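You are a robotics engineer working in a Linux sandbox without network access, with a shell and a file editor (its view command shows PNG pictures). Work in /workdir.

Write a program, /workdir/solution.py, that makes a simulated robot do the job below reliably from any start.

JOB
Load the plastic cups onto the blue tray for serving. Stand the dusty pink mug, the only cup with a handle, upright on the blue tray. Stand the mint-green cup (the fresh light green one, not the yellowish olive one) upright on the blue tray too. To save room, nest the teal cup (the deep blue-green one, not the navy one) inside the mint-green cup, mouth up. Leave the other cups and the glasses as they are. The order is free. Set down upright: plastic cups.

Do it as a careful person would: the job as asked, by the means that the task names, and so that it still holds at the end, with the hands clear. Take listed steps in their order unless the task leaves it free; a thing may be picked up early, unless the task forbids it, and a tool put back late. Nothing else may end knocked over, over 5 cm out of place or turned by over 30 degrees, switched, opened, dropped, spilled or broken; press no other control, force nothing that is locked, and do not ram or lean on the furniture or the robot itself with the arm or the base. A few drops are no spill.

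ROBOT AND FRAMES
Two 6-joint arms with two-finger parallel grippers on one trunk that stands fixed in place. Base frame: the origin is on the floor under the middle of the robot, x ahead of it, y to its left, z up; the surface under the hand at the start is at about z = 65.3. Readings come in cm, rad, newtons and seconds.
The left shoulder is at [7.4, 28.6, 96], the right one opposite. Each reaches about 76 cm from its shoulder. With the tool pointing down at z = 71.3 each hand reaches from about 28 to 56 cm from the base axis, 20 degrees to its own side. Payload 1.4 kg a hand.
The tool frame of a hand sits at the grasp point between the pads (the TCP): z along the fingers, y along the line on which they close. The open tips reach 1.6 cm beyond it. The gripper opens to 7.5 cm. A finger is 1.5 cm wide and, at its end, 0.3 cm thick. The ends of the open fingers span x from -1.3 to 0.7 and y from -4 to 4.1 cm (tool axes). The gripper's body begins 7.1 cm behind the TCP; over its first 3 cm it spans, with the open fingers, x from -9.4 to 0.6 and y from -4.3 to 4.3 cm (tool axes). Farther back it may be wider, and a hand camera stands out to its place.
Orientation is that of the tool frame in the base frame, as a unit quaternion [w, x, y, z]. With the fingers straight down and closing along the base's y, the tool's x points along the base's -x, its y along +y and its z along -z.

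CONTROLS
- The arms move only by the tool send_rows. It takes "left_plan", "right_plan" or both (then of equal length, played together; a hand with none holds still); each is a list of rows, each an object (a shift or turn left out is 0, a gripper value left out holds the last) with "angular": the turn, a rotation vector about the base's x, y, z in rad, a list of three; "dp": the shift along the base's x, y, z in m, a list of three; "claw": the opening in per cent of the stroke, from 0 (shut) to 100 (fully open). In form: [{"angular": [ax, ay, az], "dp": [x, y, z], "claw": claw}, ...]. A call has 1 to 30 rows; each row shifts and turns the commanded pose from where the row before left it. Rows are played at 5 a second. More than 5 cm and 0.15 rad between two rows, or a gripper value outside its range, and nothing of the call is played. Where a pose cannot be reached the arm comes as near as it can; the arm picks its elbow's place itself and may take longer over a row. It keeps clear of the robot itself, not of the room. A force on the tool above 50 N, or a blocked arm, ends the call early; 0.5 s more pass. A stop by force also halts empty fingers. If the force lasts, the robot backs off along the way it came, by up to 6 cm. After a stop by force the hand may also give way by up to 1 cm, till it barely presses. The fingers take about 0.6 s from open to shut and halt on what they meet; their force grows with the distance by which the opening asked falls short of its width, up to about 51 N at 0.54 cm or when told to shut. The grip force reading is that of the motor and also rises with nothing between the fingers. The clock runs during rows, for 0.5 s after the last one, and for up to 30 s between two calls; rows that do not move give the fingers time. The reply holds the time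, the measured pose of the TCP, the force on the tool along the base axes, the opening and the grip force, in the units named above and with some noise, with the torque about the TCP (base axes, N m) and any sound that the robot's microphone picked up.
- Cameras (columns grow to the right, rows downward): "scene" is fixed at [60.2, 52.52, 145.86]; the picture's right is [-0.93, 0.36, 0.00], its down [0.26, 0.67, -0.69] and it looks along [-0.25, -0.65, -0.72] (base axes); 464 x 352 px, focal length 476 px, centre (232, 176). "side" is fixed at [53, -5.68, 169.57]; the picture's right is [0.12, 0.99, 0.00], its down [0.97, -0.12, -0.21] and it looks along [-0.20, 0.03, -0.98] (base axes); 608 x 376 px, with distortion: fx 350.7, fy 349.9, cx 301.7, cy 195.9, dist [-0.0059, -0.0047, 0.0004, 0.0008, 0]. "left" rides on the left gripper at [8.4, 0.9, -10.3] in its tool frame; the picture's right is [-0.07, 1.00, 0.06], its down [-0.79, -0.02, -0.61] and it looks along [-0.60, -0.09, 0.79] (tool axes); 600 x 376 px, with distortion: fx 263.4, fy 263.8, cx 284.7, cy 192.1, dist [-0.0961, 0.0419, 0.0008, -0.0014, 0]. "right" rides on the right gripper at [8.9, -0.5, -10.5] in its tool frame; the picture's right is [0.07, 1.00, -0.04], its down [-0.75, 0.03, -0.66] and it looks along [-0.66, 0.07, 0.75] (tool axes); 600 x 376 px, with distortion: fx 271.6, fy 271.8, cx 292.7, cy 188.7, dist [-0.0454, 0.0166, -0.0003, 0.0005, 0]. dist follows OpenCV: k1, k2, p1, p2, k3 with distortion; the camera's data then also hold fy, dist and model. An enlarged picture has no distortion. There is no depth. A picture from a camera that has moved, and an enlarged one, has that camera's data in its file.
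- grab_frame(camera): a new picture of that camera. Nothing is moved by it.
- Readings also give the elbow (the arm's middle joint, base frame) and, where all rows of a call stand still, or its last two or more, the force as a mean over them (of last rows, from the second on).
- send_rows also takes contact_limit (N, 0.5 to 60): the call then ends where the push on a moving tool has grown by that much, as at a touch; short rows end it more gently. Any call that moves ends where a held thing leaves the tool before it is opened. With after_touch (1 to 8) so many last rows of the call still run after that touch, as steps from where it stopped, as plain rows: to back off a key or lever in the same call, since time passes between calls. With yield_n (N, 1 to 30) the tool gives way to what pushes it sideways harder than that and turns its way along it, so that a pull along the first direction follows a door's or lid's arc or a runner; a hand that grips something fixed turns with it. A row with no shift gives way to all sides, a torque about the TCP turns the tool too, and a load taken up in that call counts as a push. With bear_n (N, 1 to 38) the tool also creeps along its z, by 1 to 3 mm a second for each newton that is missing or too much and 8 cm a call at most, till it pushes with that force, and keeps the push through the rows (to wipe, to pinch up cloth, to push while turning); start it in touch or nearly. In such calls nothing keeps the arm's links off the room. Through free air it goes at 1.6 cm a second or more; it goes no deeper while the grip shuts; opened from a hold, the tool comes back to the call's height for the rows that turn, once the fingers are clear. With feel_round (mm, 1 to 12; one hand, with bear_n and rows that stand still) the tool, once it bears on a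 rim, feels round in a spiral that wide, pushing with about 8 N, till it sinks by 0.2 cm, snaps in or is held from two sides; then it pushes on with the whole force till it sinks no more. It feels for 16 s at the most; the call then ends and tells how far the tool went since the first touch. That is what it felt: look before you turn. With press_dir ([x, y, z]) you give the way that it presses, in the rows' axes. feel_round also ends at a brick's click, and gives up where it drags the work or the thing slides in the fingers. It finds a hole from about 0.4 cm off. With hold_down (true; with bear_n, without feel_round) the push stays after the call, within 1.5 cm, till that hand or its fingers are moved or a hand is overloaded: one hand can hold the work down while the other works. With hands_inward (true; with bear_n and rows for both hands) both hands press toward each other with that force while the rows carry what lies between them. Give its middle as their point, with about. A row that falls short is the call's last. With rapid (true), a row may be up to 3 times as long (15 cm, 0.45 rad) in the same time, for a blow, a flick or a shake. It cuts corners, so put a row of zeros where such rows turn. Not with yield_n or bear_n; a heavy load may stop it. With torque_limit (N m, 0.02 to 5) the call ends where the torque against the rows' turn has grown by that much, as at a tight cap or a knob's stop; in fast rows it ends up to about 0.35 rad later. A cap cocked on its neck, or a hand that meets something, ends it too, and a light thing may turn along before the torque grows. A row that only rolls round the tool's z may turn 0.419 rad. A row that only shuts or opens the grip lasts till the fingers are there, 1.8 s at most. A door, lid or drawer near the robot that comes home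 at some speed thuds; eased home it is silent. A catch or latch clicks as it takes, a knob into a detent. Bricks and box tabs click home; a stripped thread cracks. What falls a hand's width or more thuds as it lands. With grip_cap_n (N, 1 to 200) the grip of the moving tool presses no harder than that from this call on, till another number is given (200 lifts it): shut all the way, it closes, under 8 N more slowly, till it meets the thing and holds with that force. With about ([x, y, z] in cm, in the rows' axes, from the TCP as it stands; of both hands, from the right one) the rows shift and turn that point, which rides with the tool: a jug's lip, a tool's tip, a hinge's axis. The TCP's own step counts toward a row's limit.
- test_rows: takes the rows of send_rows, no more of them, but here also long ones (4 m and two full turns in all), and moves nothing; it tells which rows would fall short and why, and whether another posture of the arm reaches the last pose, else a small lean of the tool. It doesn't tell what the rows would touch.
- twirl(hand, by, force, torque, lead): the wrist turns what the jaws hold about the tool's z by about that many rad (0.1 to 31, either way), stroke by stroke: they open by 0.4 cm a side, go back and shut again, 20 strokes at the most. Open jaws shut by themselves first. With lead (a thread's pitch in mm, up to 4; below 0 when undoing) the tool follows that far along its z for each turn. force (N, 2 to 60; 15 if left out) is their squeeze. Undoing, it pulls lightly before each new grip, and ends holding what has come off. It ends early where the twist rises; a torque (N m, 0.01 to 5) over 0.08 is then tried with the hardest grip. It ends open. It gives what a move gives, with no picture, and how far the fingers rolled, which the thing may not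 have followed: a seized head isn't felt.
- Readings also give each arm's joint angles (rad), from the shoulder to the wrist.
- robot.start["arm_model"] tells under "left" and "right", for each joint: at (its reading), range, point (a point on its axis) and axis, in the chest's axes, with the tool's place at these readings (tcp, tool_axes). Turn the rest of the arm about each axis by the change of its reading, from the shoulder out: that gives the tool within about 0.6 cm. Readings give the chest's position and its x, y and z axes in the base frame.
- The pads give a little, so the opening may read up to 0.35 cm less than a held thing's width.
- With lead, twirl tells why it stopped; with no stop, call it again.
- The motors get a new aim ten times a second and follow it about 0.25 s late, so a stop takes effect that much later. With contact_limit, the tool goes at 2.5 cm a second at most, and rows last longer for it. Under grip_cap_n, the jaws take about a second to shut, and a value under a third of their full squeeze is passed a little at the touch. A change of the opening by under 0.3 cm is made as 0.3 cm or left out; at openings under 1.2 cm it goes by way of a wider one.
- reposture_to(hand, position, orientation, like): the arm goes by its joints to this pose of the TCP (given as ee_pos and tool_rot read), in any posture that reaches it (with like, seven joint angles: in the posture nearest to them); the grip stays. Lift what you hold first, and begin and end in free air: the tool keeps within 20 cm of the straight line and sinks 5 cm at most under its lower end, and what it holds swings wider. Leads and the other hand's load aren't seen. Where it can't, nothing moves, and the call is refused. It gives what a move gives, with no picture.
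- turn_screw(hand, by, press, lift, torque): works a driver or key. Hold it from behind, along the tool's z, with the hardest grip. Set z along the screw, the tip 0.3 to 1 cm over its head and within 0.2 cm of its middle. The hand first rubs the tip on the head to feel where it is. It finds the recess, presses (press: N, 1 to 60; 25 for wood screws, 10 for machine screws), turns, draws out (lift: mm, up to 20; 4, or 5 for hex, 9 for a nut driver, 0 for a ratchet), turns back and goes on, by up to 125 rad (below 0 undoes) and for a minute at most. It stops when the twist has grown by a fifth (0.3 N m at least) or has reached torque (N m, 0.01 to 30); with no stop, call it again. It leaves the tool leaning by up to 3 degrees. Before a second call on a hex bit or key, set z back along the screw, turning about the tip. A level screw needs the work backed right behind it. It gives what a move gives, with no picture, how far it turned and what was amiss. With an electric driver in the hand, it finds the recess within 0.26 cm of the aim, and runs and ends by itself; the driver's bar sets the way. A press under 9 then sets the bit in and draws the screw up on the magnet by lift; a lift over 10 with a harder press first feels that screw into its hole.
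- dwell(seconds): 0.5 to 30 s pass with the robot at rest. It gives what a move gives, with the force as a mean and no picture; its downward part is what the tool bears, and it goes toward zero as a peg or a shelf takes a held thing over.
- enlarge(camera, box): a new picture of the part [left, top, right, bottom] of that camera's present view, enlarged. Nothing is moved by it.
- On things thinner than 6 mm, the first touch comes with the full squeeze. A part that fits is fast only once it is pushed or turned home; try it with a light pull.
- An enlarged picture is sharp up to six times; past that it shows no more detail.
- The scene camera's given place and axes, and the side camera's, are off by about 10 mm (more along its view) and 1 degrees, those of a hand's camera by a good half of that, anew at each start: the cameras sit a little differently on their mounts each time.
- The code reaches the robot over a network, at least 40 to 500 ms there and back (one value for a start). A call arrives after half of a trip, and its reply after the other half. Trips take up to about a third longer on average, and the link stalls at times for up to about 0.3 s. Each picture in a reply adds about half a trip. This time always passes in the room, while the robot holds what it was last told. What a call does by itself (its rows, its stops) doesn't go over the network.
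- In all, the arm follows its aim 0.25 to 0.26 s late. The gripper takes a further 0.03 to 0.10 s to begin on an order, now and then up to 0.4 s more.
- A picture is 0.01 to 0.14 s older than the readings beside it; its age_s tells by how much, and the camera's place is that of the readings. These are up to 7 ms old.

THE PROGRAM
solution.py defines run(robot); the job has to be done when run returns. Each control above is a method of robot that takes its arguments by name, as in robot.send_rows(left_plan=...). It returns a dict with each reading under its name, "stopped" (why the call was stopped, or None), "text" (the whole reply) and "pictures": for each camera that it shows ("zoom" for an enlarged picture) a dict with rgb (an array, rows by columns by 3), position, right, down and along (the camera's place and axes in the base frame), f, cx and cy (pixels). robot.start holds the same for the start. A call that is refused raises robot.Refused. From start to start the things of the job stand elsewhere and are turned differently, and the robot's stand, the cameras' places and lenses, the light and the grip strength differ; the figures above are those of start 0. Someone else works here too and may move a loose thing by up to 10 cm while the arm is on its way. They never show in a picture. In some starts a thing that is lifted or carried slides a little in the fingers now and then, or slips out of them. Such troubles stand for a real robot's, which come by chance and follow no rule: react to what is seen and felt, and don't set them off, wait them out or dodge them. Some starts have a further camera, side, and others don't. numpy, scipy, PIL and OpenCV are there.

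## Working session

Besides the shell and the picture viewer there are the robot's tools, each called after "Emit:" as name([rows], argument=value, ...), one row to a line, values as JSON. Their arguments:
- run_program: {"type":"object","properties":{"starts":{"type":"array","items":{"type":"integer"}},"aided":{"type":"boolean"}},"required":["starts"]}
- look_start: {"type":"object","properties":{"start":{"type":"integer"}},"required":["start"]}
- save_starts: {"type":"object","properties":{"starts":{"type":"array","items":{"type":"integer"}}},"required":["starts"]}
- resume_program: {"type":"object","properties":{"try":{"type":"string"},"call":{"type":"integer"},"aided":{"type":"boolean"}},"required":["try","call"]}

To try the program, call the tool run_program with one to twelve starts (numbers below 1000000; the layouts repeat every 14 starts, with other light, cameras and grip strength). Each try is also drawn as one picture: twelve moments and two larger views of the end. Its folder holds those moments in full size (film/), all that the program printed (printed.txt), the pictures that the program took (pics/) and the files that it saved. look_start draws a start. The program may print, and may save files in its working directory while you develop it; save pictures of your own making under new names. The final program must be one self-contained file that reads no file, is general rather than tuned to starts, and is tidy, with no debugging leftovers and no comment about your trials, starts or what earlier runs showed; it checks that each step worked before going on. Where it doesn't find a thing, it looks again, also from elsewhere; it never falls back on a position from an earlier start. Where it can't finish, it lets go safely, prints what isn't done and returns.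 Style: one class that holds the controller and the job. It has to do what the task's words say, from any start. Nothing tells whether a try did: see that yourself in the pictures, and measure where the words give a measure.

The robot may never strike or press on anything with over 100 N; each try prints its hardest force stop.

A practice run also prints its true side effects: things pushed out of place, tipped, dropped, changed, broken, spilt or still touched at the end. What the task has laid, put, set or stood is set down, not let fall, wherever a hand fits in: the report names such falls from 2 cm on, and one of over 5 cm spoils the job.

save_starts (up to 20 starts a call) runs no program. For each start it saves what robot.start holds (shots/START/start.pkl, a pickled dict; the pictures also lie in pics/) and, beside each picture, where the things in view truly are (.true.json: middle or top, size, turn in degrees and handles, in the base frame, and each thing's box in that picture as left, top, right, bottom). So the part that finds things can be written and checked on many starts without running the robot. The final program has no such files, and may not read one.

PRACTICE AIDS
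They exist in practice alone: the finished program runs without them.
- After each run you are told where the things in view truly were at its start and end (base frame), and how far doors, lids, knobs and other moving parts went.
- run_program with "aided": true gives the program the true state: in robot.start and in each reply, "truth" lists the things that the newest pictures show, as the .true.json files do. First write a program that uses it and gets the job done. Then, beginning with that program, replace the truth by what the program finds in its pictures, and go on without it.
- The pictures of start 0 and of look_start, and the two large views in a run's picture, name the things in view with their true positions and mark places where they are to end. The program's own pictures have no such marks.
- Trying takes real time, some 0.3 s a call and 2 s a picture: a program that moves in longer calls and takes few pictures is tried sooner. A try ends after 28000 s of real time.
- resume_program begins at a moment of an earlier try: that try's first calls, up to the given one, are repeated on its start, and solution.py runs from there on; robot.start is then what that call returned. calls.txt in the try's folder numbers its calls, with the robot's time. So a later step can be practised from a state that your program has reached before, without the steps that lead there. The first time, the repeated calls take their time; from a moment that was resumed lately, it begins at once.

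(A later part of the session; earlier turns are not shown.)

Emit:
run_program(starts=[156,161,160,163,164,166,175], aided=true)

```text
start 156: the program ran to its end; ended at 413 s after 174 calls; force stops 0; side effects: none; picture: runs/025_start156/film.png
truly, at the start (base frame, cm): mug middle [73.4, -6.7, 77.7], turned -179.0 degrees; tray middle [62.3, 15.2, 73.4], turned 89.0 degrees; mint plastic cup middle [46.1, -1.1, 77.5], turned -107.0 degrees; plastic cup middle [29.6, -6.9, 77.5], turned 25.0 degrees; slim glass middle [38.5, 15.4, 79.3], turned -17.0 degrees; faceted glass middle [37.8, 5.4, 78.3], turned 36.0 degrees; floral glass middle [38.0, 23.9, 78.7], turned 33.0 degrees; plain highball glass middle [32.0, 31.6, 79.1], turned -17.0 degrees; plastic cup middle [43.5, -10.4, 77.5], turned -67.0 degrees; short glass middle [33.7, 39.5, 76.8], turned 94.0 degrees; pale grey plastic cup middle [57.9, -6.1, 77.5], turned 104.0 degrees; olive plastic cup middle [59.7, -25.1, 77.5], turned -124.0 degrees
truly, at the end (base frame, cm): mug middle [60.7, 9.7, 78.1], turned -141.0 degrees; tray middle [62.3, 15.2, 73.4], turned 89.0 degrees; mint plastic cup middle [52.4, 20.7, 77.9], turned -84.0 degrees; plastic cup middle [52.4, 20.7, 81.0], turned 124.0 degrees; short glass middle [33.3, 48.1, 76.8], turned 154.0 degrees; plain highball glass middle [32.0, 31.6, 79.1], turned -17.0 degrees; short glass middle [33.7, 39.5, 76.8], turned 94.0 degrees; short glass middle [32.6, 59.5, 76.8], turned 161.0 degrees; floral glass middle [38.0, 23.9, 78.7], turned 33.0 degrees; short glass middle [32.7, 70.2, 76.8], turned 108.0 degrees; dimpled glass middle [45.0, 63.1, 76.4], turned 108.0 degrees; slim glass middle [38.5, 15.4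, 79.3], turned -17.0 degrees
['mint l hd-72 t15 gap2.9 room0.67', 'teal l hd-90 t20 gap3.2 room0.70', 'mug r hd36 t69 gap1.1 room0.41'] undone [] real 445s

start 161: the program ran to its end; ended at 432 s after 165 calls; force stops 0; side effects: none; picture: runs/025_start161/film.png
truly, at the start (base frame, cm): mug middle [22.9, -0.2, 71.5], turned 98.0 degrees; tray middle [55.9, 8.4, 67.7], turned 88.0 degrees; mint plastic cup middle [37.6, -5.1, 71.3], turned -97.0 degrees; plastic cup middle [51.8, -14.4, 71.3], turned -17.0 degrees; plastic cup middle [35.7, -13.5, 71.3], turned -73.0 degrees; slim glass middle [33.7, 10.8, 73.3], turned -23.0 degrees; pale grey plastic cup middle [45.2, -9.3, 71.3], turned 87.0 degrees; navy plastic cup middle [41.3, -21.2, 71.3], turned -145.0 degrees; floral glass middle [34.2, 18.6, 72.8], turned 27.0 degrees; faceted glass middle [33.6, 4.0, 72.4], turned 52.0 degrees; plain highball glass middle [26.9, 26.1, 73.2], turned -63.0 degrees; olive plastic cup middle [49.3, -27.1, 71.3], turned -105.0 degrees; short glass middle [27.8, 36.0, 70.9], turned 79.0 degrees; dark grey plastic cup middle [62.8, -18.5, 71.3], turned 98.0 degrees; short glass middle [36.1, 41.2, 70.9], turned 87.0 degrees
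truly, at the end (base frame, cm): mug middle [56.2, 10.3, 71.9], turned -113.0 degrees; tray middle [55.9, 8.5, 67.7], turned 88.0 degrees; mint plastic cup middle [49.6, 9.1, 71.6], turned -70.0 degrees; plastic cup middle [49.6, 9.1, 74.5], turned 53.0 degrees; short glass middle [27.8, 36.0, 70.9], turned 79.0 degrees; short glass middle [32.5, 50.9, 70.9], turned 103.0 degrees; plain highball glass middle [26.9, 26.1, 73.2], turned -63.0 degrees; short glass middle [36.1, 41.2, 70.9], turned 87.0 degrees; dimpled glass middle [44.4, 54.1, 70.6], turned 102.0 degrees; floral glass middle [34.2, 18.6, 72.8], turned 27.0 degrees
['mint l hd-84 t10 gap3.3 room0.98', 'teal r hd-60 t30 gap3.1 room0.63', 'mug l hd-108 t10 gap3.4 room0.92'] undone [] real 471s

start 160: the program ran to its end; ended at 438 s after 159 calls; force stops 0; side effects: none; picture: runs/025_start160/film.png
truly, at the start (base frame, cm): mug middle [67.6, -9.8, 72.2], turned 19.0 degrees; tray middle [63.4, 6.6, 68.1], turned 93.0 degrees; mint plastic cup middle [47.3, -9.7, 71.6], turned -101.0 degrees; plastic cup middle [28.5, -9.3, 71.6], turned 175.0 degrees; faceted glass middle [39.0, -1.7, 72.7], turned 95.0 degrees; slim glass middle [38.3, 5.7, 73.6], turned -35.0 degrees; plastic cup middle [45.9, -18.0, 71.6], turned -66.0 degrees; plain highball glass middle [34.6, 20.1, 73.5], turned -16.0 degrees; floral glass middle [40.3, 13.2, 73.1], turned 34.0 degrees; navy plastic cup middle [51.9, -26.1, 71.6], turned -96.0 degrees; pale grey plastic cup middle [54.9, -15.9, 71.6], turned 123.0 degrees; short glass middle [35.6, 27.4, 71.3], turned 116.0 degrees; olive plastic cup middle [59.6, -31.0, 71.6], turned -19.0 degrees; short glass middle [39.5, 36.1, 71.3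], turned 104.0 degrees
truly, at the end (base frame, cm): mug middle [61.5, 5.1, 72.6], turned 53.0 degrees; tray middle [63.4, 6.6, 68.1], turned 93.0 degrees; mint plastic cup middle [52.2, 11.5, 72.0], turned -130.0 degrees; plastic cup middle [52.2, 11.5, 74.7], turned -85.0 degrees; short glass middle [31.2, 46.0, 71.3], turned 137.0 degrees; short glass middle [34.4, 55.4, 71.3], turned 109.0 degrees; short glass middle [39.5, 36.1, 71.3], turned 104.0 degrees; dimpled glass middle [43.7, 48.6, 70.9], turned 93.0 degrees; short glass middle [35.6, 27.4, 71.3], turned 116.0 degrees; dimpled glass middle [37.1, 64.8, 70.9], turned 84.0 degrees; dimpled glass middle [43.1, 57.5, 70.9], turned 109.0 degrees; plain highball glass middle [34.6, 20.1, 73.5], turned -16.0 degrees
['mint l hd-0 t25 gap2.6 room0.48', 'teal l hd-90 t15 gap3.4 room0.70', 'mug r hd-18 t40 gap3.1 room0.62'] undone [] real 440s

start 163: the program ran to its end; ended at 1056 s after 383 calls; force stops 0; side effects: none; picture: runs/025_start163/film.png
truly, at the start (base frame, cm): mug middle [62.1, 1.5, 73.7], turned 162.0 degrees; tray middle [61.5, 18.6, 69.3], turned 89.0 degrees; mint plastic cup middle [45.1, 2.6, 73.2], turned -109.0 degrees; plastic cup middle [26.3, 0.5, 73.2], turned -63.0 degrees; slim glass middle [38.4, 18.3, 75.1], turned -19.0 degrees; faceted glass middle [35.2, 9.1, 74.2], turned 37.0 degrees; floral glass middle [38.2, 26.2, 74.6], turned 31.0 degrees; plain highball glass middle [32.7, 33.6, 75.0], turned -19.0 degrees; plastic cup middle [42.4, -6.1, 73.2], turned -69.0 degrees; short glass middle [31.6, 41.6, 72.7], turned 84.0 degrees; pale grey plastic cup middle [51.7, -1.1, 73.2], turned 91.0 degrees; olive plastic cup middle [53.7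, -20.1, 73.2], turned -90.0 degrees
truly, at the end (base frame, cm): mug middle [65.7, 15.0, 74.1], turned -144.0 degrees; tray middle [61.5, 18.6, 69.3], turned 89.0 degrees; mint plastic cup middle [51.2, 23.8, 73.6], turned -69.0 degrees; plastic cup middle [51.2, 23.7, 76.5], turned 111.0 degrees; plain highball glass middle [32.7, 33.6, 75.0], turned -19.0 degrees; short glass middle [31.6, 41.6, 72.7], turned 84.0 degrees; short glass middle [38.0, 49.5, 72.7], turned 123.0 degrees; short glass middle [34.2, 58.6, 72.7], turned 126.0 degrees; floral glass middle [38.2, 26.2, 74.6], turned 31.0 degrees; short glass middle [34.4, 69.9, 72.7], turned 106.0 degrees
['mint l hd6 t10 gap3.8 room0.87', 'teal l hd-144 t10 gap3.5 room0.52', 'mug l hd-6 t40 gap2.9 room0.51', 't300 look: the mug is not where it was', 'teal r hd36 t74 gap1.0 room0.74', 'mug l hd-66 t59 gap2.1 room0.31', 'teal l hd-60 t69 gap0.5 room0.61', 't721 look: the mint cup is not where it was'] undone ['mint', 'teal'] real 1103s

start 164: the program ran to its end; ended at 406 s after 159 calls; force stops 0; side effects: none; picture: runs/025_start164/film.png
truly, at the start (base frame, cm): mug middle [69.9, -7.7, 73.6], turned -9.0 degrees; tray middle [64.4, 10.6, 69.4], turned 91.0 degrees; mint plastic cup middle [40.6, -6.9, 73.3], turned -109.0 degrees; plastic cup middle [49.0, -4.4, 73.3], turned -115.0 degrees; plain highball glass middle [33.0, 20.7, 74.9], turned -35.0 degrees; plastic cup middle [46.4, -13.7, 73.3], turned -68.0 degrees; floral glass middle [42.3, 18.4, 74.5], turned 32.0 degrees; slim glass middle [42.5, 10.5, 75.0], turned -18.0 degrees; faceted glass middle [40.4, 2.9, 74.1], turned 67.0 degrees; short glass middle [39.3, 30.1, 72.6], turned 86.0 degrees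; navy plastic cup middle [54.4, -17.7, 73.3], turned -108.0 degrees; pale grey plastic cup middle [57.5, -8.4, 73.3], turned 91.0 degrees; short glass middle [42.6, 42.2, 72.6], turned 147.0 degrees; olive plastic cup middle [62.3, -26.0, 73.3], turned -69.0 degrees
truly, at the end (base frame, cm): mug middle [63.8, 7.2, 74.0], turned 36.0 degrees; tray middle [64.4, 10.6, 69.4], turned 91.0 degrees; mint plastic cup middle [54.8, 14.3, 73.6], turned -71.0 degrees; plastic cup middle [54.8, 14.3, 76.6], turned -92.0 degrees; short glass middle [37.1, 51.9, 72.6], turned 139.0 degrees; short glass middle [42.6, 42.2, 72.6], turned 147.0 degrees; short glass middle [39.3, 30.1, 72.6], turned 86.0 degrees; plain highball glass middle [33.0, 20.7, 74.9], turned -35.0 degrees; short glass middle [38.5, 61.7, 72.6], turned 107.0 degrees
['mint l hd-108 t15 gap3.1 room0.87', 'teal l hd6 t15 gap3.0 room0.54', 'mug r hd-36 t55 gap1.2 room0.32'] undone [] real 422s

start 166: the program ran to its end; ended at 408 s after 159 calls; force stops 0; side effects: none; picture: runs/025_start166/film.png
truly, at the start (base frame, cm): mug middle [56.2, -12.4, 80.5], turned 99.0 degrees; tray middle [59.9, 11.5, 76.2], turned 87.0 degrees; mint plastic cup middle [40.4, -5.1, 80.2], turned -115.0 degrees; plastic cup middle [23.1, -2.9, 80.2], turned -141.0 degrees; floral glass middle [34.4, 21.7, 82.0], turned 29.0 degrees; navy plastic cup middle [44.4, -22.3, 80.2], turned -130.0 degrees; plain highball glass middle [28.7, 30.0, 82.5], turned -21.0 degrees; short glass middle [32.7, 37.4, 79.9], turned 104.0 degrees; olive plastic cup middle [53.4, -25.3, 80.2], turned -77.0 degrees; plastic cup middle [37.6, -14.0, 80.2], turned -71.0 degrees; slim glass middle [34.3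, 12.9, 82.7], turned -21.0 degrees; short glass middle [34.0, 47.1, 79.9], turned 96.0 degrees; pale grey plastic cup middle [48.0, -8.9, 80.2], turned 89.0 degrees; tray middle [58.8, 40.7, 76.2], turned 89.0 degrees; dark grey plastic cup middle [65.8, -23.3, 80.2], turned 60.0 degrees; faceted glass middle [34.1, 3.3, 81.6], turned 39.0 degrees
truly, at the end (base frame, cm): mug middle [46.6, 6.8, 80.9], turned 131.0 degrees; tray middle [59.9, 11.5, 76.2], turned 87.0 degrees; mint plastic cup middle [49.9, 16.0, 80.6], turned -107.0 degrees; plastic cup middle [49.9, 16.0, 83.9], turned -170.0 degrees; plain highball glass middle [28.7, 30.0, 82.5], turned -21.0 degrees; short glass middle [34.0, 47.1, 79.9], turned 96.0 degrees; short glass middle [32.7, 37.4, 79.9], turned 104.0 degrees; short glass middle [33.0, 59.6, 79.9], turned 108.0 degrees; floral glass middle [34.4, 21.7, 82.0], turned 29.0 degrees; short glass middle [32.1, 69.8, 79.9], turned 104.0 degrees; dimpled glass middle [44.3, 61.6, 79.5], turned 104.0 degrees; navy plastic cup middle [44.4, -22.3, 80.2], turned -130.0 degrees; plastic cup middle [37.6, -14.0, 80.2], turned -71.0 degrees; dimpled glass middle [42.0, 71.3, 79.5], turned 104.0 degrees; slim glass middle [34.3, 12.9, 82.7], turned -21.0 degrees
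['mint l hd-78 t15 gap2.7 room0.67', 'teal l hd-6 t25 gap3.9 room0.66', 'mug r hd-60 t15 gap3.3 room0.66'] undone [] real 433s

start 175: the program ran to its end; ended at 1718 s after 616 calls; force stops 0; side effects: none; picture: runs/025_start175/film.png
truly, at the start (base frame, cm): mug middle [22.9, -0.2, 71.5], turned 98.0 degrees; tray middle [55.9, 8.4, 67.7], turned 88.0 degrees; mint plastic cup middle [37.6, -5.1, 71.3], turned -97.0 degrees; plastic cup middle [51.8, -14.4, 71.3], turned -17.0 degrees; slim glass middle [33.7, 10.8, 73.3], turned -23.0 degrees; floral glass middle [34.2, 18.6, 72.8], turned 27.0 degrees; faceted glass middle [33.6, 4.0, 72.4], turned 52.0 degrees; plain highball glass middle [26.9, 26.1, 73.2], turned -63.0 degrees; plastic cup middle [35.7, -13.5, 71.3], turned -73.0 degrees; navy plastic cup middle [41.3, -21.2, 71.3], turned -145.0 degrees; short glass middle [27.8, 36.0, 70.9], turned 79.0 degrees; pale grey plastic cup middle [45.2, -9.3, 71.3], turned 87.0 degrees; olive plastic cup middle [49.3, -27.1, 71.3], turned -105.0 degrees; short glass middle [36.1, 41.2, 70.9], turned 87.0 degrees; tray middle [56.8, 34.8, 67.7], turned 87.0 degrees
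truly, at the end (base frame, cm): mug middle [22.9, -0.2, 71.5], turned 98.0 degrees; tray middle [56.1, 9.4, 67.7], turned 85.0 degrees; mint plastic cup middle [50.1, 12.1, 71.6], turned -68.0 degrees; plastic cup middle [52.9, -13.0, 71.3], turned 14.0 degrees; short glass middle [27.8, 36.0, 70.9], turned 79.0 degrees; short glass middle [32.5, 50.9, 70.9], turned 103.0 degrees; plain highball glass middle [26.9, 26.1, 73.2], turned -63.0 degrees; short glass middle [36.1, 41.2, 70.9], turned 87.0 degrees; short glass middle [33.8, 61.9, 70.9], turned 102.0 degrees; dimpled glass middle [44.4, 54.1, 70.6], turned 102.0 degrees; floral glass middle [34.2, 18.6, 72.8], turned 27.0 degrees
['mint l hd-78 t10 gap3.1 room0.97', 'teal r hd-48 t35 gap3.2 room0.60', 't224 look: the mint cup is not where it was', 'teal r hd-48 t35 gap3.4 room0.63', 't386 look: the mint cup is not where it was', 'teal r hd-48 t35 gap3.3 room0.59', 't554 look: the mint cup is not where it was', 'teal r hd-48 t35 gap3.1 room0.65', 't717 look: the mint cup is not where it was', 'teal r hd-42 t35 gap3.0 room0.72', 't880 look: the mint cup is not where it was', 'teal r hd-12 t30 gap3.2 room1.05', 't1020 carry: there is no way to set the teal cup down as it is held', 'teal r hd-42 t35 gap3.1 room0.71', 't1169 look: the mint cup is not where it was', 'teal r hd-42 t35 gap3.2 room0.69', 't1333 look: the mint cup is not where it was', 'teal r hd-42 t35 gap3.5 room0.64', 't1504 look: the mint cup is not where it was', 'teal r hd-42 t35 gap3.3 room0.64', 't1676 look: the mint cup is not where it was'] undone ['teal', 'mug'] real 1736s
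```

```bash
cd /workdir && ls && wc -l src/*.py shim.py && cat src/a_head.py src/b_const.py src/bb_arm.py src/c_vision.py
```

```text
aided.py
cal.py
collect.py
common.py
dev.py
exp1.py
exp2.py
feas.py
fits.py
g.py
kin.py
mk.sh
pics
probe_base.py
runs
sh.py
shim.py
shots
solution.py
src
src_bak2
start0
stub.py
t1.py
t10.py
t11.py
t12.py
t13.py
t2.py
t3.py
t4.py
t5.py
t6.py
t7.py
t8.py
t9.py
v
vis0.py
   17 src/a_head.py
   36 src/b_const.py
  106 src/bb_arm.py
  149 src/c_vision.py
  102 src/d_fit.py
  158 src/e_map.py
   94 src/f_plan.py
  115 src/k_robot.py
  108 src/l_look.py
  200 src/m_job.py
   72 shim.py
 1157 total
"""Load the mug and the mint cup onto the blue tray and nest the teal cup in the mint one.

Lengths are in cm and angles in rad, in the base frame. A pose is (position, rotation matrix).
Cups are modelled as cones whose place is the middle of the rim. They are too wide for the
gripper, so they are pinched by the wall, one finger inside and one outside.
"""
from contextlib import suppress
from itertools import product
from types import SimpleNamespace as Record

import cv2
import numpy as np
from scipy.optimize import least_squares
from scipy.spatial.transform import Rotation

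EX, EY, EZ = np.eye(3)
DEG = np.pi / 180
AREA_X, AREA_Y = (10, 92), (-46, 48)
FAINT_EDGE = 0.02
RIM_VOTE = 0.33
LEAST_BEND = 0.2
FRICTION_LEAD = np.array([0.002, 0.012, 0.005, 0.003, 0.003, 0])
MOST_ROWS = 30
CUP_GRIP, MUG_GRIP = 15, 25
FINGER = np.array([[1.6, -0.4, 0.25], [0.4, -1.3, 0.4], [-0.7, -2.25, 0.55], [-2.0, -3.3, 1.0],
                   [-3.4, -4.7, 1.45], [-4.7, -7.0, 1.9], [-5.4, -8.7, 2.1], [-7.4, -9.4, 2.8]])
TAPER = 0.108
SHAPES = {"cup": (1.04, 0.73, 2.89), "mug": (1.083, 0.78, 2.74), "glass": (1.06, 0.95, 3.5)}
HAND_SPREAD = np.repeat([2.3 * DEG, 0.5], 3)
FIXED_SPREAD = np.array([1.0 * DEG] * 3 + [1.2, 1.2, 2.0])
HUES = {"mint": (-0.43, -0.44), "teal": (-0.65, 0.11), "mug": (0.27, -0.01), "cup": (-0.05, 0.06),
        "olive": (-0.07, -0.57), "navy": (-0.1, 0.26)}
HANDLE = np.array([[1.1, 0.3], [1.35, 0.34], [1.6, 0.52], [1.73, 0.85], [1.68, 1.2], [1.45, 1.55], [1.1, 1.8]])
PINCH_DEPTH = 2.2
PINCH_OPENING = 3.0
NEST_RISE = 0.305
TRAY_FLOOR, TRAY_WALL = 0.4, 2.0
TRUNK_FRONT, TRUNK_TOP = 15, 83
HEADINGS = np.arange(-180, 180, 6) * DEG
SURVEY_POSES = ((50, 18, 100, -15, 22), (42, 2, 115, -12, 24), (33, 12, 95, -15, 18), (29, 14, 10, 6, 0))
GOOD_FIT = 0.45
ROUNDS = 10
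FULL_OPENING = 7.5
HELD_WIDTH = 0.1
HOVER, NEAR = 13, 4
STEPS = {"mint": "stand the mint cup on the blue tray", "teal": "nest the teal cup in the mint cup",
         "mug": "stand the mug on the blue tray"}
CREEP = 0.08
BLADE = 19 * DEG
NAMES = {"mint": "mint cup", "teal": "teal cup", "mug": "mug"}
CARRY_PACE = 1.3
DRIFT_SPREAD = np.array([1.3 * DEG] * 3 + [0.4, 0.4, 0.5])
GLARE = 0.017


# ---------------------------------------------------------------- arms

def turn(vectors):
    """Rotation matrices for rotation vectors."""
    vectors = np.array(vectors, float)
    return Rotation.from_rotvec(vectors.reshape(-1, 3)).as_matrix().reshape(vectors.shape + (3,))


def turn_between(first, second):
    return Rotation.from_matrix(second @ first.T).as_rotvec()


def yawed(angles):
    return turn(np.multiply.outer(angles, EZ))


def attitude(heading, tilt, lean=0.0):
    """Fingers down, tilted forward along the heading; the camera is behind them."""
    return yawed(heading) @ turn(lean * EX) @ turn((np.pi - tilt) * EY)


def size(vectors):
    return np.linalg.norm(vectors, axis=-1)


def corrected(pose, error):
    """A pose after a small motion (turn, shift) along the base's axes."""
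    return pose[0] + error[3:], turn(error[:3]) @ pose[1]


def error_between(read, real):
    return np.r_[turn_between(read[1], real[1]), real[0] - read[0]]


def joined(pose, inner):
    return pose[0] + pose[1] @ inner[0], pose[1] @ inner[1]


def relative(pose, outer):
    return pose[1].T @ (outer[0] - pose[0]), pose[1].T @ outer[1]


def undone(pose, motion, pivot):
    """A pose moved the opposite way: where a camera is, if the scene seems to have moved so."""
    back = turn(-motion[:3])
    return pivot + back @ (pose[0] - pivot - motion[3:]), back @ pose[1]


def make_arm(model, chest):
    """Link lengths and ranges of the joints: base, shoulder, elbow, pitch, yaw and roll."""
    points, axes, at = (np.array(model[key], float) for key in ("point", "axis", "at"))
    forearm = points[4] - points[3]
    wrist = points[5] + axes[5] * ((points[6] - points[5]) @ axes[5])
    crank = np.arctan2(forearm @ np.cross(axes[1], EZ), forearm[2]) - at[1] - at[3]
    limits = np.array(model["range"], float)[[0, 1, 3, 4, 5, 6]]
    limits[0], limits[2, 0], limits[4] = (-2.5, 2.5), LEAST_BEND - crank, limits[4] - np.pi / 2
    return Record(origin=np.r_[points[0, :2], points[1, 2]] + chest, crank=crank, limits=limits,
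                  offset=size(points[1, :2] - points[0, :2]),
                  links=size([points[3] - points[1], forearm, wrist - points[4]]),
                  wrist=np.array(model["tool_axes"], float) @ (wrist - model["tcp"]))


def pose_of(arm, joints):
    slopes = np.cumsum(joints[1:4]) + [0, arm.crank, 0]
    wrist = [arm.offset + arm.links @ np.sin(slopes), 0, arm.links @ np.cos(slopes)]
    rot = yawed(joints[0]) @ turn(slopes[2] * EY) @ turn(joints[4] * EX) @ yawed(joints[5])
    return arm.origin + yawed(joints[0]) @ wrist - rot @ arm.wrist, rot


def joints_for(arm, pos, rot):
    wrist = pos + rot @ arm.wrist - arm.origin
    base = np.arctan2(wrist[..., 1], wrist[..., 0])
    local = yawed(-base) @ rot
    slope = np.arctan2(local[..., 0, 2], local[..., 2, 2]) % (2 * np.pi)
    upper, fore, neck = arm.links
    out = size(wrist[..., :2]) - arm.offset - neck * np.sin(slope)
    up = wrist[..., 2] - neck * np.cos(slope)
    bend = np.arccos(np.clip((out**2 + up**2 - upper**2 - fore**2) / (2 * upper * fore), -1, 1))
    shoulder = np.arctan2(out, up) - np.arctan2(fore * np.sin(bend), upper + fore * np.cos(bend))
    elbow = bend - arm.crank
    return np.stack([base, shoulder, elbow, slope - shoulder - elbow,
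                     -np.arcsin(np.clip(local[..., 1, 2], -1, 1)),
                     np.arctan2(local[..., 1, 0], local[..., 1, 1])], -1)


def joint_room(arm, pos, rot):
    """How far the tightest joint is from its end; negative for a pose out of reach."""
    joints = joints_for(arm, pos, rot)
    return np.minimum(joints - arm.limits[:, 0], arm.limits[:, 1] - joints).min(-1)


def eased(arm, path, pace):
    """A path of joint angles cut into rows that start and end gently and go up to pace cm each."""
    places = np.array([pose_of(arm, joints)[0] for joints in path])
    lengths = np.maximum(size(np.diff(places, axis=0)), 30 * size(np.diff(path, axis=0)))
    way, marks = np.r_[0, np.cumsum(lengths)], [0]
    while marks[-1] <= way[-1]:
        marks.append(marks[-1] + min(pace, CREEP + 0.6 * marks[-1], CREEP + 0.3 * (way[-1] - marks[-1])))
    return np.transpose([np.interp(marks[1:], way, angles) for angles in path.T])


def rows_through(poses):
    return [{"dp": ((end - start) / 100).tolist(), "angular": turn_between(start_rot, end_rot).tolist()}
            for (start, start_rot), (end, end_rot) in zip(poses, poses[1:])]


# ---------------------------------------------------------------- pictures

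def make_view(picture):
    """A pinhole view with its smoothed colours and its edge field (angles doubled)."""
    rgb = cv2.GaussianBlur(np.asarray(picture["rgb"], np.float32), (0, 0), 1.0)
    logs = np.log(rgb + 20)
    gx, gy = cv2.Sobel(logs, -1, 1, 0) / 8, cv2.Sobel(logs, -1, 0, 1) / 8
    field = np.dstack([(gx * gx - gy * gy).sum(2), 2 * (gx * gy).sum(2)])
    field = cv2.GaussianBlur(field, (0, 0), 0.8)
    field /= np.sqrt(np.linalg.norm(field, axis=2, keepdims=True)) + 1e-6
    axes = np.array([picture[key] for key in ("right", "down", "along")], float).T
    return Record(rgb=rgb, field=field, blind=np.zeros(rgb.shape[:2], np.uint8),
                  pos=np.array(picture["position"], float), rot=axes, f=picture["f"],
                  centre=np.array([picture["cx"], picture["cy"]]) - 0.5)


def project(view, points):
    local = (points - view.pos) @ view.rot
    return view.centre + view.f * local[..., :2] / np.maximum(local[..., 2:], 0.5)


def rays(view, pixels):
    flat = (pixels - view.centre) / view.f
    return np.concatenate([flat, np.ones_like(flat[..., :1])], -1) @ view.rot.T


def on_level(view, pixels, z):
    """Where the pixels' rays meet the level plane at height z."""
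    along = rays(view, pixels)
    return view.pos + along * (z - view.pos[2]) / np.minimum(along[..., 2:], -1e-3)


def sample(image, pixels, outside=0):
    flat = np.asarray(pixels, np.float32).reshape(-1, 2)
    padded = np.vstack([flat, np.zeros((512 - len(flat) % 512, 2), np.float32)])
    values = cv2.remap(image, np.clip(padded, -9, 9999).reshape(-1, 512, 2), None,
                       cv2.INTER_LINEAR, borderValue=outside)
    channels = image.shape[2:]
    return values.reshape((-1,) + channels)[:len(flat)].reshape(np.shape(pixels)[:-1] + channels)


def unmasked(mask, pixels):
    return sample(mask, pixels, outside=1) == 0


def fill_hull(mask, view, points, grow=1):
    points = points[(points - view.pos) @ view.rot[:, 2] > 1]
    if len(points) > 2:
        hull = cv2.convexHull(np.round(project(view, points)).astype(np.int32))
        cv2.fillConvexPoly(mask, hull, 1)
        cv2.polylines(mask, [hull], True, 1, grow)


def edge_along(field, way):
    """Edge contrast, and its agreement (0 to 1) with a line that runs the given way."""
    u, v = way[..., 0], way[..., 1]
    contrast = np.hypot(field[..., 0], field[..., 1])
    agree = (field[..., 0] * (v * v - u * u) - 2 * field[..., 1] * u * v)
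    agree = np.maximum(agree / (contrast * (u * u + v * v) + 1e-12), 0)
    return contrast, np.square(np.square(agree))


def edge_score(field, way):
    contrast, agree = edge_along(field, way)
    return agree * contrast / (contrast + FAINT_EDGE)


def ring(count):
    angles = np.arange(count) * 2 * np.pi / count
    return np.c_[np.cos(angles), np.sin(angles), np.zeros(count)]


def level_grid(z, step):
    xs, ys = np.arange(*AREA_X, step), np.arange(*AREA_Y, step)
    return np.dstack(np.meshgrid(xs, ys, [z], indexing="ij"))


def rim_votes(view, z, radii, step=0.2):
    """For each radius and place on a level plane, how much of such a circle shows as an edge."""
    grid = level_grid(z, step)
    pixels = project(view, grid).astype(np.float32)
    field = sample(view.field, pixels) * unmasked(view.blind, pixels)[..., None]
    along_x, along_y = np.gradient(pixels, axis=(0, 1))
    spokes, pad = ring(32).astype(np.float32), int(max(radii) / step) + 2
    scores = [np.pad(edge_score(field, c * along_y - s * along_x), pad) for c, s, _ in spokes[:16]]
    rows, columns = grid.shape[:2]
    votes = np.zeros((len(radii), rows, columns), np.float32)
    for vote, radius in zip(votes, radii):
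        for k, (i, j, _) in enumerate(np.round(spokes * radius / step).astype(int) + pad):
            vote += scores[k % 16][i:i + rows, j:j + columns]
    return grid, votes / len(spokes)


def trace_rim(view, centre, radius):
    """Refine a level circle on the edges close to it."""
    spokes, offsets = ring(60), np.linspace(-0.1, 0.1, 17)
    for _ in range(3):
        reach = radius * (1 + offsets)
        points = centre + spokes[:, None] * reach[:, None]
        pixels = project(view, points)
        way = project(view, points + 0.01 * np.cross(EZ, spokes)[:, None]) - pixels
        strength = np.multiply(*edge_along(sample(view.field, pixels), way))
        strength *= unmasked(view.blind, pixels)
        best, peak = strength.argmax(1), strength.max(1)
        weight = peak / (peak + FAINT_EDGE) * (1.02 - (offsets[best] / 0.1) ** 2)
        basis = np.c_[spokes[:, :2], np.ones(len(spokes))] * weight[:, None]
        change = np.linalg.lstsq(basis, (reach[best] - radius) * weight, rcond=0.05)[0]
        centre, radius = centre + [change[0], change[1], 0], radius + change[2]
    return centre, radius


def table_colour(view, z):
    """The colour of the bare top, which is grey and serves as the white balance."""
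    grid = level_grid(z, 1.0)
    pixels = project(view, grid[(abs(grid[..., 0] - 42) < 22) & (abs(grid[..., 1] + 12) < 16)])
    colours = sample(view.rgb, pixels)[unmasked(view.blind, pixels)]
    if len(colours) < 30:
        colours = view.rgb.reshape(-1, 3)[::50]
    return np.median(colours[colours[:, 0] >= np.median(colours[:, 0])], axis=0)


def shade(view, colours):
    """Colours as logs relative to the top: lightness, red over green, blue over green."""
    logs = np.log(colours / view.grey + 0.04)
    return np.stack([logs.mean(-1), logs[..., 0] - logs[..., 1], logs[..., 2] - logs[..., 1]], -1)


def mouth_shade(view, centre, radius):
    """The shade of what shows inside a rim."""
    pixels = project(view, centre + np.vstack([ring(40) * radius * k for k in (0.4, 0.6, 0.72, 0.84)]))
    colours = sample(view.rgb, pixels)[unmasked(view.blind, pixels)]
    return shade(view, colours.mean(0)) if len(colours) > 40 else np.zeros(3)


def find_rims(view, z, radii):
    """All clear circles of the view, as they would lie on the level plane at z."""
    grid, votes = rim_votes(view, z, radii)
    best = votes.max(0)
    peaks = np.argwhere((best == cv2.dilate(best, np.ones((7, 7)))) & (best > RIM_VOTE))
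    rims = []
    for i, j in sorted(peaks, key=lambda peak: -best[tuple(peak)])[:60]:
        centre, radius = trace_rim(view, grid[i, j], radii[votes[:, i, j].argmax()])
        if all(np.linalg.norm(centre - rim.pos) > 0.9 * rim.r for rim in rims):
            rims.append(Record(pos=centre, r=radius, vote=best[i, j], view=view,
                               pixels=project(view, centre + radius * ring(6)),
                               shade=mouth_shade(view, centre, radius)))
    return rims
```

```bash
cd /workdir && cat src/d_fit.py src/e_map.py
```

```text
def moved(points, motion, pivot):
    """Points after a small motion: a turn about the pivot, then a shift."""
    return pivot + (points - pivot) @ np.swapaxes(turn(motion[..., :3]), -1, -2) + motion[..., None, 3:]


def dashes(corners, step=0.3):
    """A polyline as short dashes, each a pair of points."""
    length = np.r_[0, np.cumsum(size(np.diff(corners, axis=0)))]
    at = np.arange(step / 2, length[-1], step)[:, None] + [0, 0.01]
    return np.stack([np.interp(at, length, values) for values in np.transpose(corners)], -1)


def settle(view, outline, pivot, spread):
    """The likely motion that lays an outline on the view's edges, and how well it fits (0 to 1)."""
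    def pixels(units, end=0):
        return project(view, moved(outline[:, end], units * spread, pivot))

    if len(outline) < 15:
        return np.zeros(6), 0.0
    chance, best = np.random.default_rng(0), np.zeros(6)
    trials = np.vstack([best, 1.2 * chance.normal(size=(2500, 6))])
    clear = view.field * (view.blind == 0)[..., None]
    for blur in (5, 3.5, 2.5, 1.7, 1.2, 0.8, 0.5, 0.3):
        way = pixels(best, 1) - pixels(best)
        field = cv2.GaussianBlur(clear, (0, 0), blur) * (0.2 + blur / 4)
        fits = edge_score(sample(field, pixels(trials)), way.astype(np.float32)).mean(1)
        elite = trials[np.argsort(0.5 * (trials**2).sum(1) - 100 * fits)[:int(2 + 6 * blur)]]
        best = elite[0]
        across = way[:, ::-1] * [1, -1] / size(way)[:, None]
        effect = 100 * ((pixels(best + 0.01 * np.eye(6)) - pixels(best)) * across).sum(-1)
        scatter = np.linalg.inv(6 * effect @ effect.T / (len(outline) * blur**2) + 4 * np.eye(6))
        trials = np.vstack([elite, np.resize(elite, (500, 6)) + chance.multivariate_normal(0 * best, scatter, 500)])
    return best * spread, edge_score(sample(clear, pixels(best)), way).mean()


def finger_sections(opening, side):
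    """The corners of a finger's cross-sections from its tip back, in tool axes."""
    return np.array([[[x, side * (opening / 2 + y), z] for x in (0.6, far) for y in (0, thick)]
                     for z, far, thick in FINGER])


def finger_outline(opening):
    """The edges of both fingertips that stand against the background in the hand's camera."""
    fingers = [finger_sections(opening, side) for side in (-1, 1)]
    return np.vstack([dashes(np.vstack([finger[2::-1, 1], finger[0, 0], finger[:3, 2]]), 0.1) for finger in fingers])


def hide_hand(view, pos, rot, opening):
    for side in (-1, 1):
        finger = pos + finger_sections(opening, side) @ rot.T
        for part in zip(finger, finger[1:]):
            fill_hull(view.blind, view, np.vstack(part), 13)
    body = np.array([[x, y, z] for x in (-9, 0.9) for y in (-5, 5) for z in (-5.6, -9)])
    fill_hull(view.blind, view, pos + body @ rot.T, 13)


def make_cup(kind, pos, mouth, height=None):
    """A standing cup, mug or glass whose mouth shows this radius."""
    r, foot, tall = mouth * np.array(SHAPES.get(kind, SHAPES["cup"]))
    return Record(kind=kind, pos=np.array(pos, float), rot=np.eye(3), mouth=mouth, r=r, foot=foot,
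                  height=height or tall, handle=np.zeros((0, 3)))


def on_wall(cup, angles, depth):
    """Points of the outer wall; depth is 0 at the rim and 1 at the foot."""
    angles, depth = np.broadcast_arrays(angles, depth)
    r = cup.r + (cup.foot - cup.r) * depth
    return cup.pos + np.stack([r * np.cos(angles), r * np.sin(angles), -cup.height * depth], -1) @ cup.rot.T


def hull_of(cup):
    return on_wall(cup, np.linspace(0, 2 * np.pi, 24)[:, None], np.array([0, 1])).reshape(-1, 3)


def near_side(view, cup):
    """The angles round the cup at which its outer wall faces the camera."""
    x, y, z = (view.pos - cup.pos) @ cup.rot
    half = np.arccos(np.clip((cup.r + z * (cup.r - cup.foot) / cup.height) / np.hypot(x, y), -1, 1))
    return np.arctan2(y, x) + np.linspace(-half, half, 15)


def cup_outline(view, cup):
    near = near_side(view, cup)
    lines = [on_wall(cup, near, 0)]
    if (view.pos - cup.pos) @ cup.rot[:, 2] > 0:
        lines = [cup.pos + cup.mouth * ring(48) @ cup.rot.T,
                 on_wall(cup, np.linspace(near[-1], near[0] + 2 * np.pi, 30), 0)]
    if np.ptp(near) > 1 and cup.kind != "glass":
        lines += [on_wall(cup, near, 1)] + [on_wall(cup, near[end], np.array([0, 1])) for end in (0, -1)]
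    return np.vstack([dashes(line) for line in lines])


def visible_outlines(view, cups):
    """The part of each cup's outline that neither the hand nor a nearer cup hides."""
    hidden, outlines = view.blind.copy(), [None] * len(cups)
    for k in np.argsort([size((cup.pos - view.pos)[:2]) - cup.pos[2] for cup in cups]):
        outline = cup_outline(view, cups[k])
        outlines[k] = outline[unmasked(hidden, project(view, outline[:, 0]))]
        fill_hull(hidden, view, hull_of(cups[k]))
    return outlines


# ---------------------------------------------------------------- the map

def place_view(view, error):
    """Put a view where its camera is if the hand or stand that bears it is off by this error."""
    view.error = error
    view.pos, view.rot = joined(corrected(view.bearer, error), view.seat)


def match_rims(view, cups, spread):
    """Pair cups with the view's rims, by trying many likely errors of its pose."""
    rims = [rim for rim in view.rims if rim.vote > 0.45]
    if len(rims) < 3:
        return []
    places, seen = np.array([cup.pos for cup in cups]), np.array([rim.pixels for rim in rims])
    unlike = np.array([[cup.shade - rim.shade for rim in rims] for cup in cups]) / [1.5, 0.3, 0.3]
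    alike, chance = np.exp(-size(unlike)**2), np.random.default_rng(0)
    trials = chance.normal(size=(4000, 6))
    for scatter in (0.3, 0.12, 0.05, 0):
        pixels = project(view, moved(places, trials * spread, view.pos))
        gaps = size(pixels[:, :, None] - seen.mean(1)) / size(seen.std(1))
        fits = alike * np.exp(-(gaps / (0.4 + 2 * scatter))**2)
        order = np.argsort(0.05 * size(trials)**2 - fits.max(2).sum(1))
        trials = np.resize(trials[order[:25]], (1000, 6)) + scatter * chance.normal(size=(1000, 6))
    pairs = [(k, rims[fit.argmax()]) for k, fit in enumerate(fits[order[0]]) if fit.max() > 0.25]
    return pairs if len(pairs) >= 3 else []


def adjust(views, cups, spread):
    """Make the views' poses and the cups agree; gives the rim height and radius that most cups share."""
    matched = [(view, pairs) for view in views for pairs in [match_rims(view, cups, spread)] if pairs]
    if len(matched) < 3:
        raise Interrupted("too few views show the same cups")
    plain = np.array([cup.shade[0] < -0.6 and cup.shade[1] < 0.1 for cup in cups])
    circles, spokes, count = np.array([np.r_[cup.pos, cup.r] for cup in cups]), ring(6), 6 * len(matched)
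    tables = [([k for k, _ in pairs], np.array([rim.pixels for _, rim in pairs])) for _, pairs in matched]

    def misfit(values):
        errors, shared, now = values[:count].reshape(-1, 6), values[count:count + 2], values[count + 2:].reshape(-1, 4)
        parts = [(now[plain, 2:] - shared) / 0.1, (now - circles) / 20]
        for (view, _), (which, pixels), error in zip(matched, tables, errors):
            place_view(view, error)
            rims = now[which, None, :3] + now[which, None, 3:] * spokes
            parts += [(project(view, rims) - pixels) / 1.5, 0.5 * error / view.spread]
        return np.concatenate([part.ravel() for part in parts])

    start = np.r_[np.ravel([view.error for view, _ in matched]), np.median(circles[plain, 2:], axis=0), circles.ravel()]
    for loss in ("soft_l1", "cauchy"):
        start = least_squares(misfit, start, loss=loss, x_scale="jac", ftol=1e-4, max_nfev=25).x
    misfit(start)
    return [view for view, _ in matched], start[count], start[count + 1]


def rim_support(view, centres, radii):
    """How much of each level circle shows as an edge."""
    spokes = ring(32)[:, None]
    points = centres[:, None, None] + spokes * np.add.outer(radii, [-0.15, 0, 0.15])[:, None, :, None]
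    pixels = project(view, points)
    way = project(view, points + 0.01 * np.cross(EZ, spokes)) - pixels
    return (edge_score(sample(view.field, pixels), way) * unmasked(view.blind, pixels)).max(2).mean(1)


def gather_rims(views, level):
    """The rims on which several views agree, each at the height where they agree best."""
    heights, found = level + np.arange(-10, 7, 0.2), []
    for rim in sorted((rim for view in views for rim in view.rims if rim.vote > 0.4), key=lambda rim: -rim.vote):
        eye, circle = rim.view.pos, on_level(rim.view, rim.pixels, level)
        scale = (heights - eye[2]) / (level - eye[2])
        centres, radii = eye + scale[:, None] * (circle.mean(0) - eye), scale * size(circle.std(0))
        if any(size(centres - other.pos).min() < 0.4 and other.worth > 1.5 for other in found):
            continue
        support = np.array([rim_support(view, centres, radii) for view in views])
        worth = np.maximum(support - 0.35, 0).sum(0)
        best = worth.argmax()
        witnesses = [view for view, share in zip(views, support[:, best]) if share > 0.5]
        if len(witnesses) > 1 and worth[best] > 0.7 and heights[best] > level - 5 and 2.2 < radii[best] < 5.2:
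            shades = [mouth_shade(view, centres[best], radii[best]) for view in witnesses]
            traced = np.median([np.hstack(trace_rim(view, centres[best], radii[best])) for view in witnesses], axis=0)
            found.append(Record(pos=traced[:3], r=traced[3], worth=worth[best], shade=np.median(shades, axis=0)))
    rims = []
    for rim in sorted(found, key=lambda rim: -rim.worth):
        if all(size((rim.pos - other.pos)[:2]) > 0.8 * (rim.r + other.r) for other in rims):
            rims.append(rim)
    return rims


def map_rims(views, level):
    """Correct the views by the cups that they share; gives these views, all rims, and the cups' level and radius."""
    for view in views:
        view.grey = table_colour(view, level - 9.5)
        view.rims = find_rims(view, level, np.arange(2.4, 5.6, 0.16))
    rims = max(([rim for rim in view.rims if rim.vote > 0.55 and rim.shade[0] < -0.5 and 2.8 < rim.r < 5]
                for view in views if view.spread is FIXED_SPREAD), key=len)
    if len(rims) < 3:
        raise Interrupted("too few cups are in sight")
    placed, level, radius = adjust(views, rims, np.r_[HAND_SPREAD[:3], 2.5, 2.5, 4])
    for view in views:
        view.rims = find_rims(view, level, radius * np.arange(0.75, 1.65, 0.05))
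    placed, level, radius = adjust(views, gather_rims(placed, level), 1.2 * HAND_SPREAD)
    return placed, gather_rims(placed, level), level, radius


def name_cups(rims, level, radius):
    """Tell cups from glasses by their dark mouths, and the wanted cups by their hues."""
    table, cups = level - SHAPES["cup"][2] * radius, []
    strays = np.array([size(rim.shade[1:] - list(HUES.values())) for rim in rims])
    for k, rim in enumerate(rims):
        hue = strays[k].argmin()
        kind = list(HUES)[hue] if strays[:, hue].argmin() == k else "cup"
        if kind == "cup" and (rim.shade[0] > -0.55 or abs(rim.pos[2] - level) > 1):
            cups.append(make_cup("glass", rim.pos, rim.r, rim.pos[2] - table))
        else:
            cups.append(make_cup(kind, rim.pos + 0.1 * EZ, rim.r if kind == "mug" else radius))
    return cups, table


def bare_shades(view, points, cups):
    """The shades at points, and which of them no hand or cup covers."""
    hidden, pixels = view.blind.copy(), project(view, points)
    for cup in cups:
        if cup.kind != "glass":
            fill_hull(hidden, view, hull_of(cup), 3)
    return shade(view, sample(view.rgb, pixels)), unmasked(hidden, pixels)


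def blue_patch(views, cups, top):
    """The points of the largest blue area on the level of the tray's edge."""
    grid = level_grid(top, 0.25)
    shades, seen = map(np.array, zip(*(bare_shades(view, grid, cups) for view in views)))
    blue = cv2.blur((shades @ [0, 0.5, 1] * seen).sum(0) / (seen.sum(0) + 0.01), (3, 3))
    mask = cv2.morphologyEx((blue > 0.5 * np.percentile(blue, 96)).astype(np.uint8), cv2.MORPH_OPEN, np.ones((9, 9)))
    count, labels, stats, _ = cv2.connectedComponentsWithStats(mask)
    return grid[labels == (1 + stats[1:, cv2.CC_STAT_AREA].argmax() if count > 1 else -1)]


def find_tray(views, cups, top):
    """The blue rectangle: its middle, its two axes and its half sizes."""
    patch = blue_patch(views, cups, top)
    if len(patch) < 5000:
        raise Interrupted("the blue tray is not in sight")
    middle, sides, angle = cv2.minAreaRect(patch[:, :2].astype(np.float32))
    return Record(pos=np.r_[middle, top], axes=yawed(angle * DEG)[:, :2], half=np.array(sides) / 2)


def depth_in(tray, points):
    """How far points lie inside the tray's edge, seen from above."""
    return (tray.half - abs((points - tray.pos) @ tray.axes)).min(-1)


def find_handle(views, cups, mug):
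    """Points along the mug's handle, from the middle of its rim: where pink shows beside its body."""
    handles = mug.r * (ring(72)[:, None] * HANDLE[:, :1] - EZ * HANDLE[:, 1:])
    pink = 0
    for view in views:
        shades, seen = bare_shades(view, mug.pos + handles, cups)
        pink = pink + (seen * np.clip(shades[..., 1] - 0.05, -0.05, 0.15)).sum(1)
    return handles[np.argmax(pink + np.roll(pink, 1) + np.roll(pink, -1))]
```

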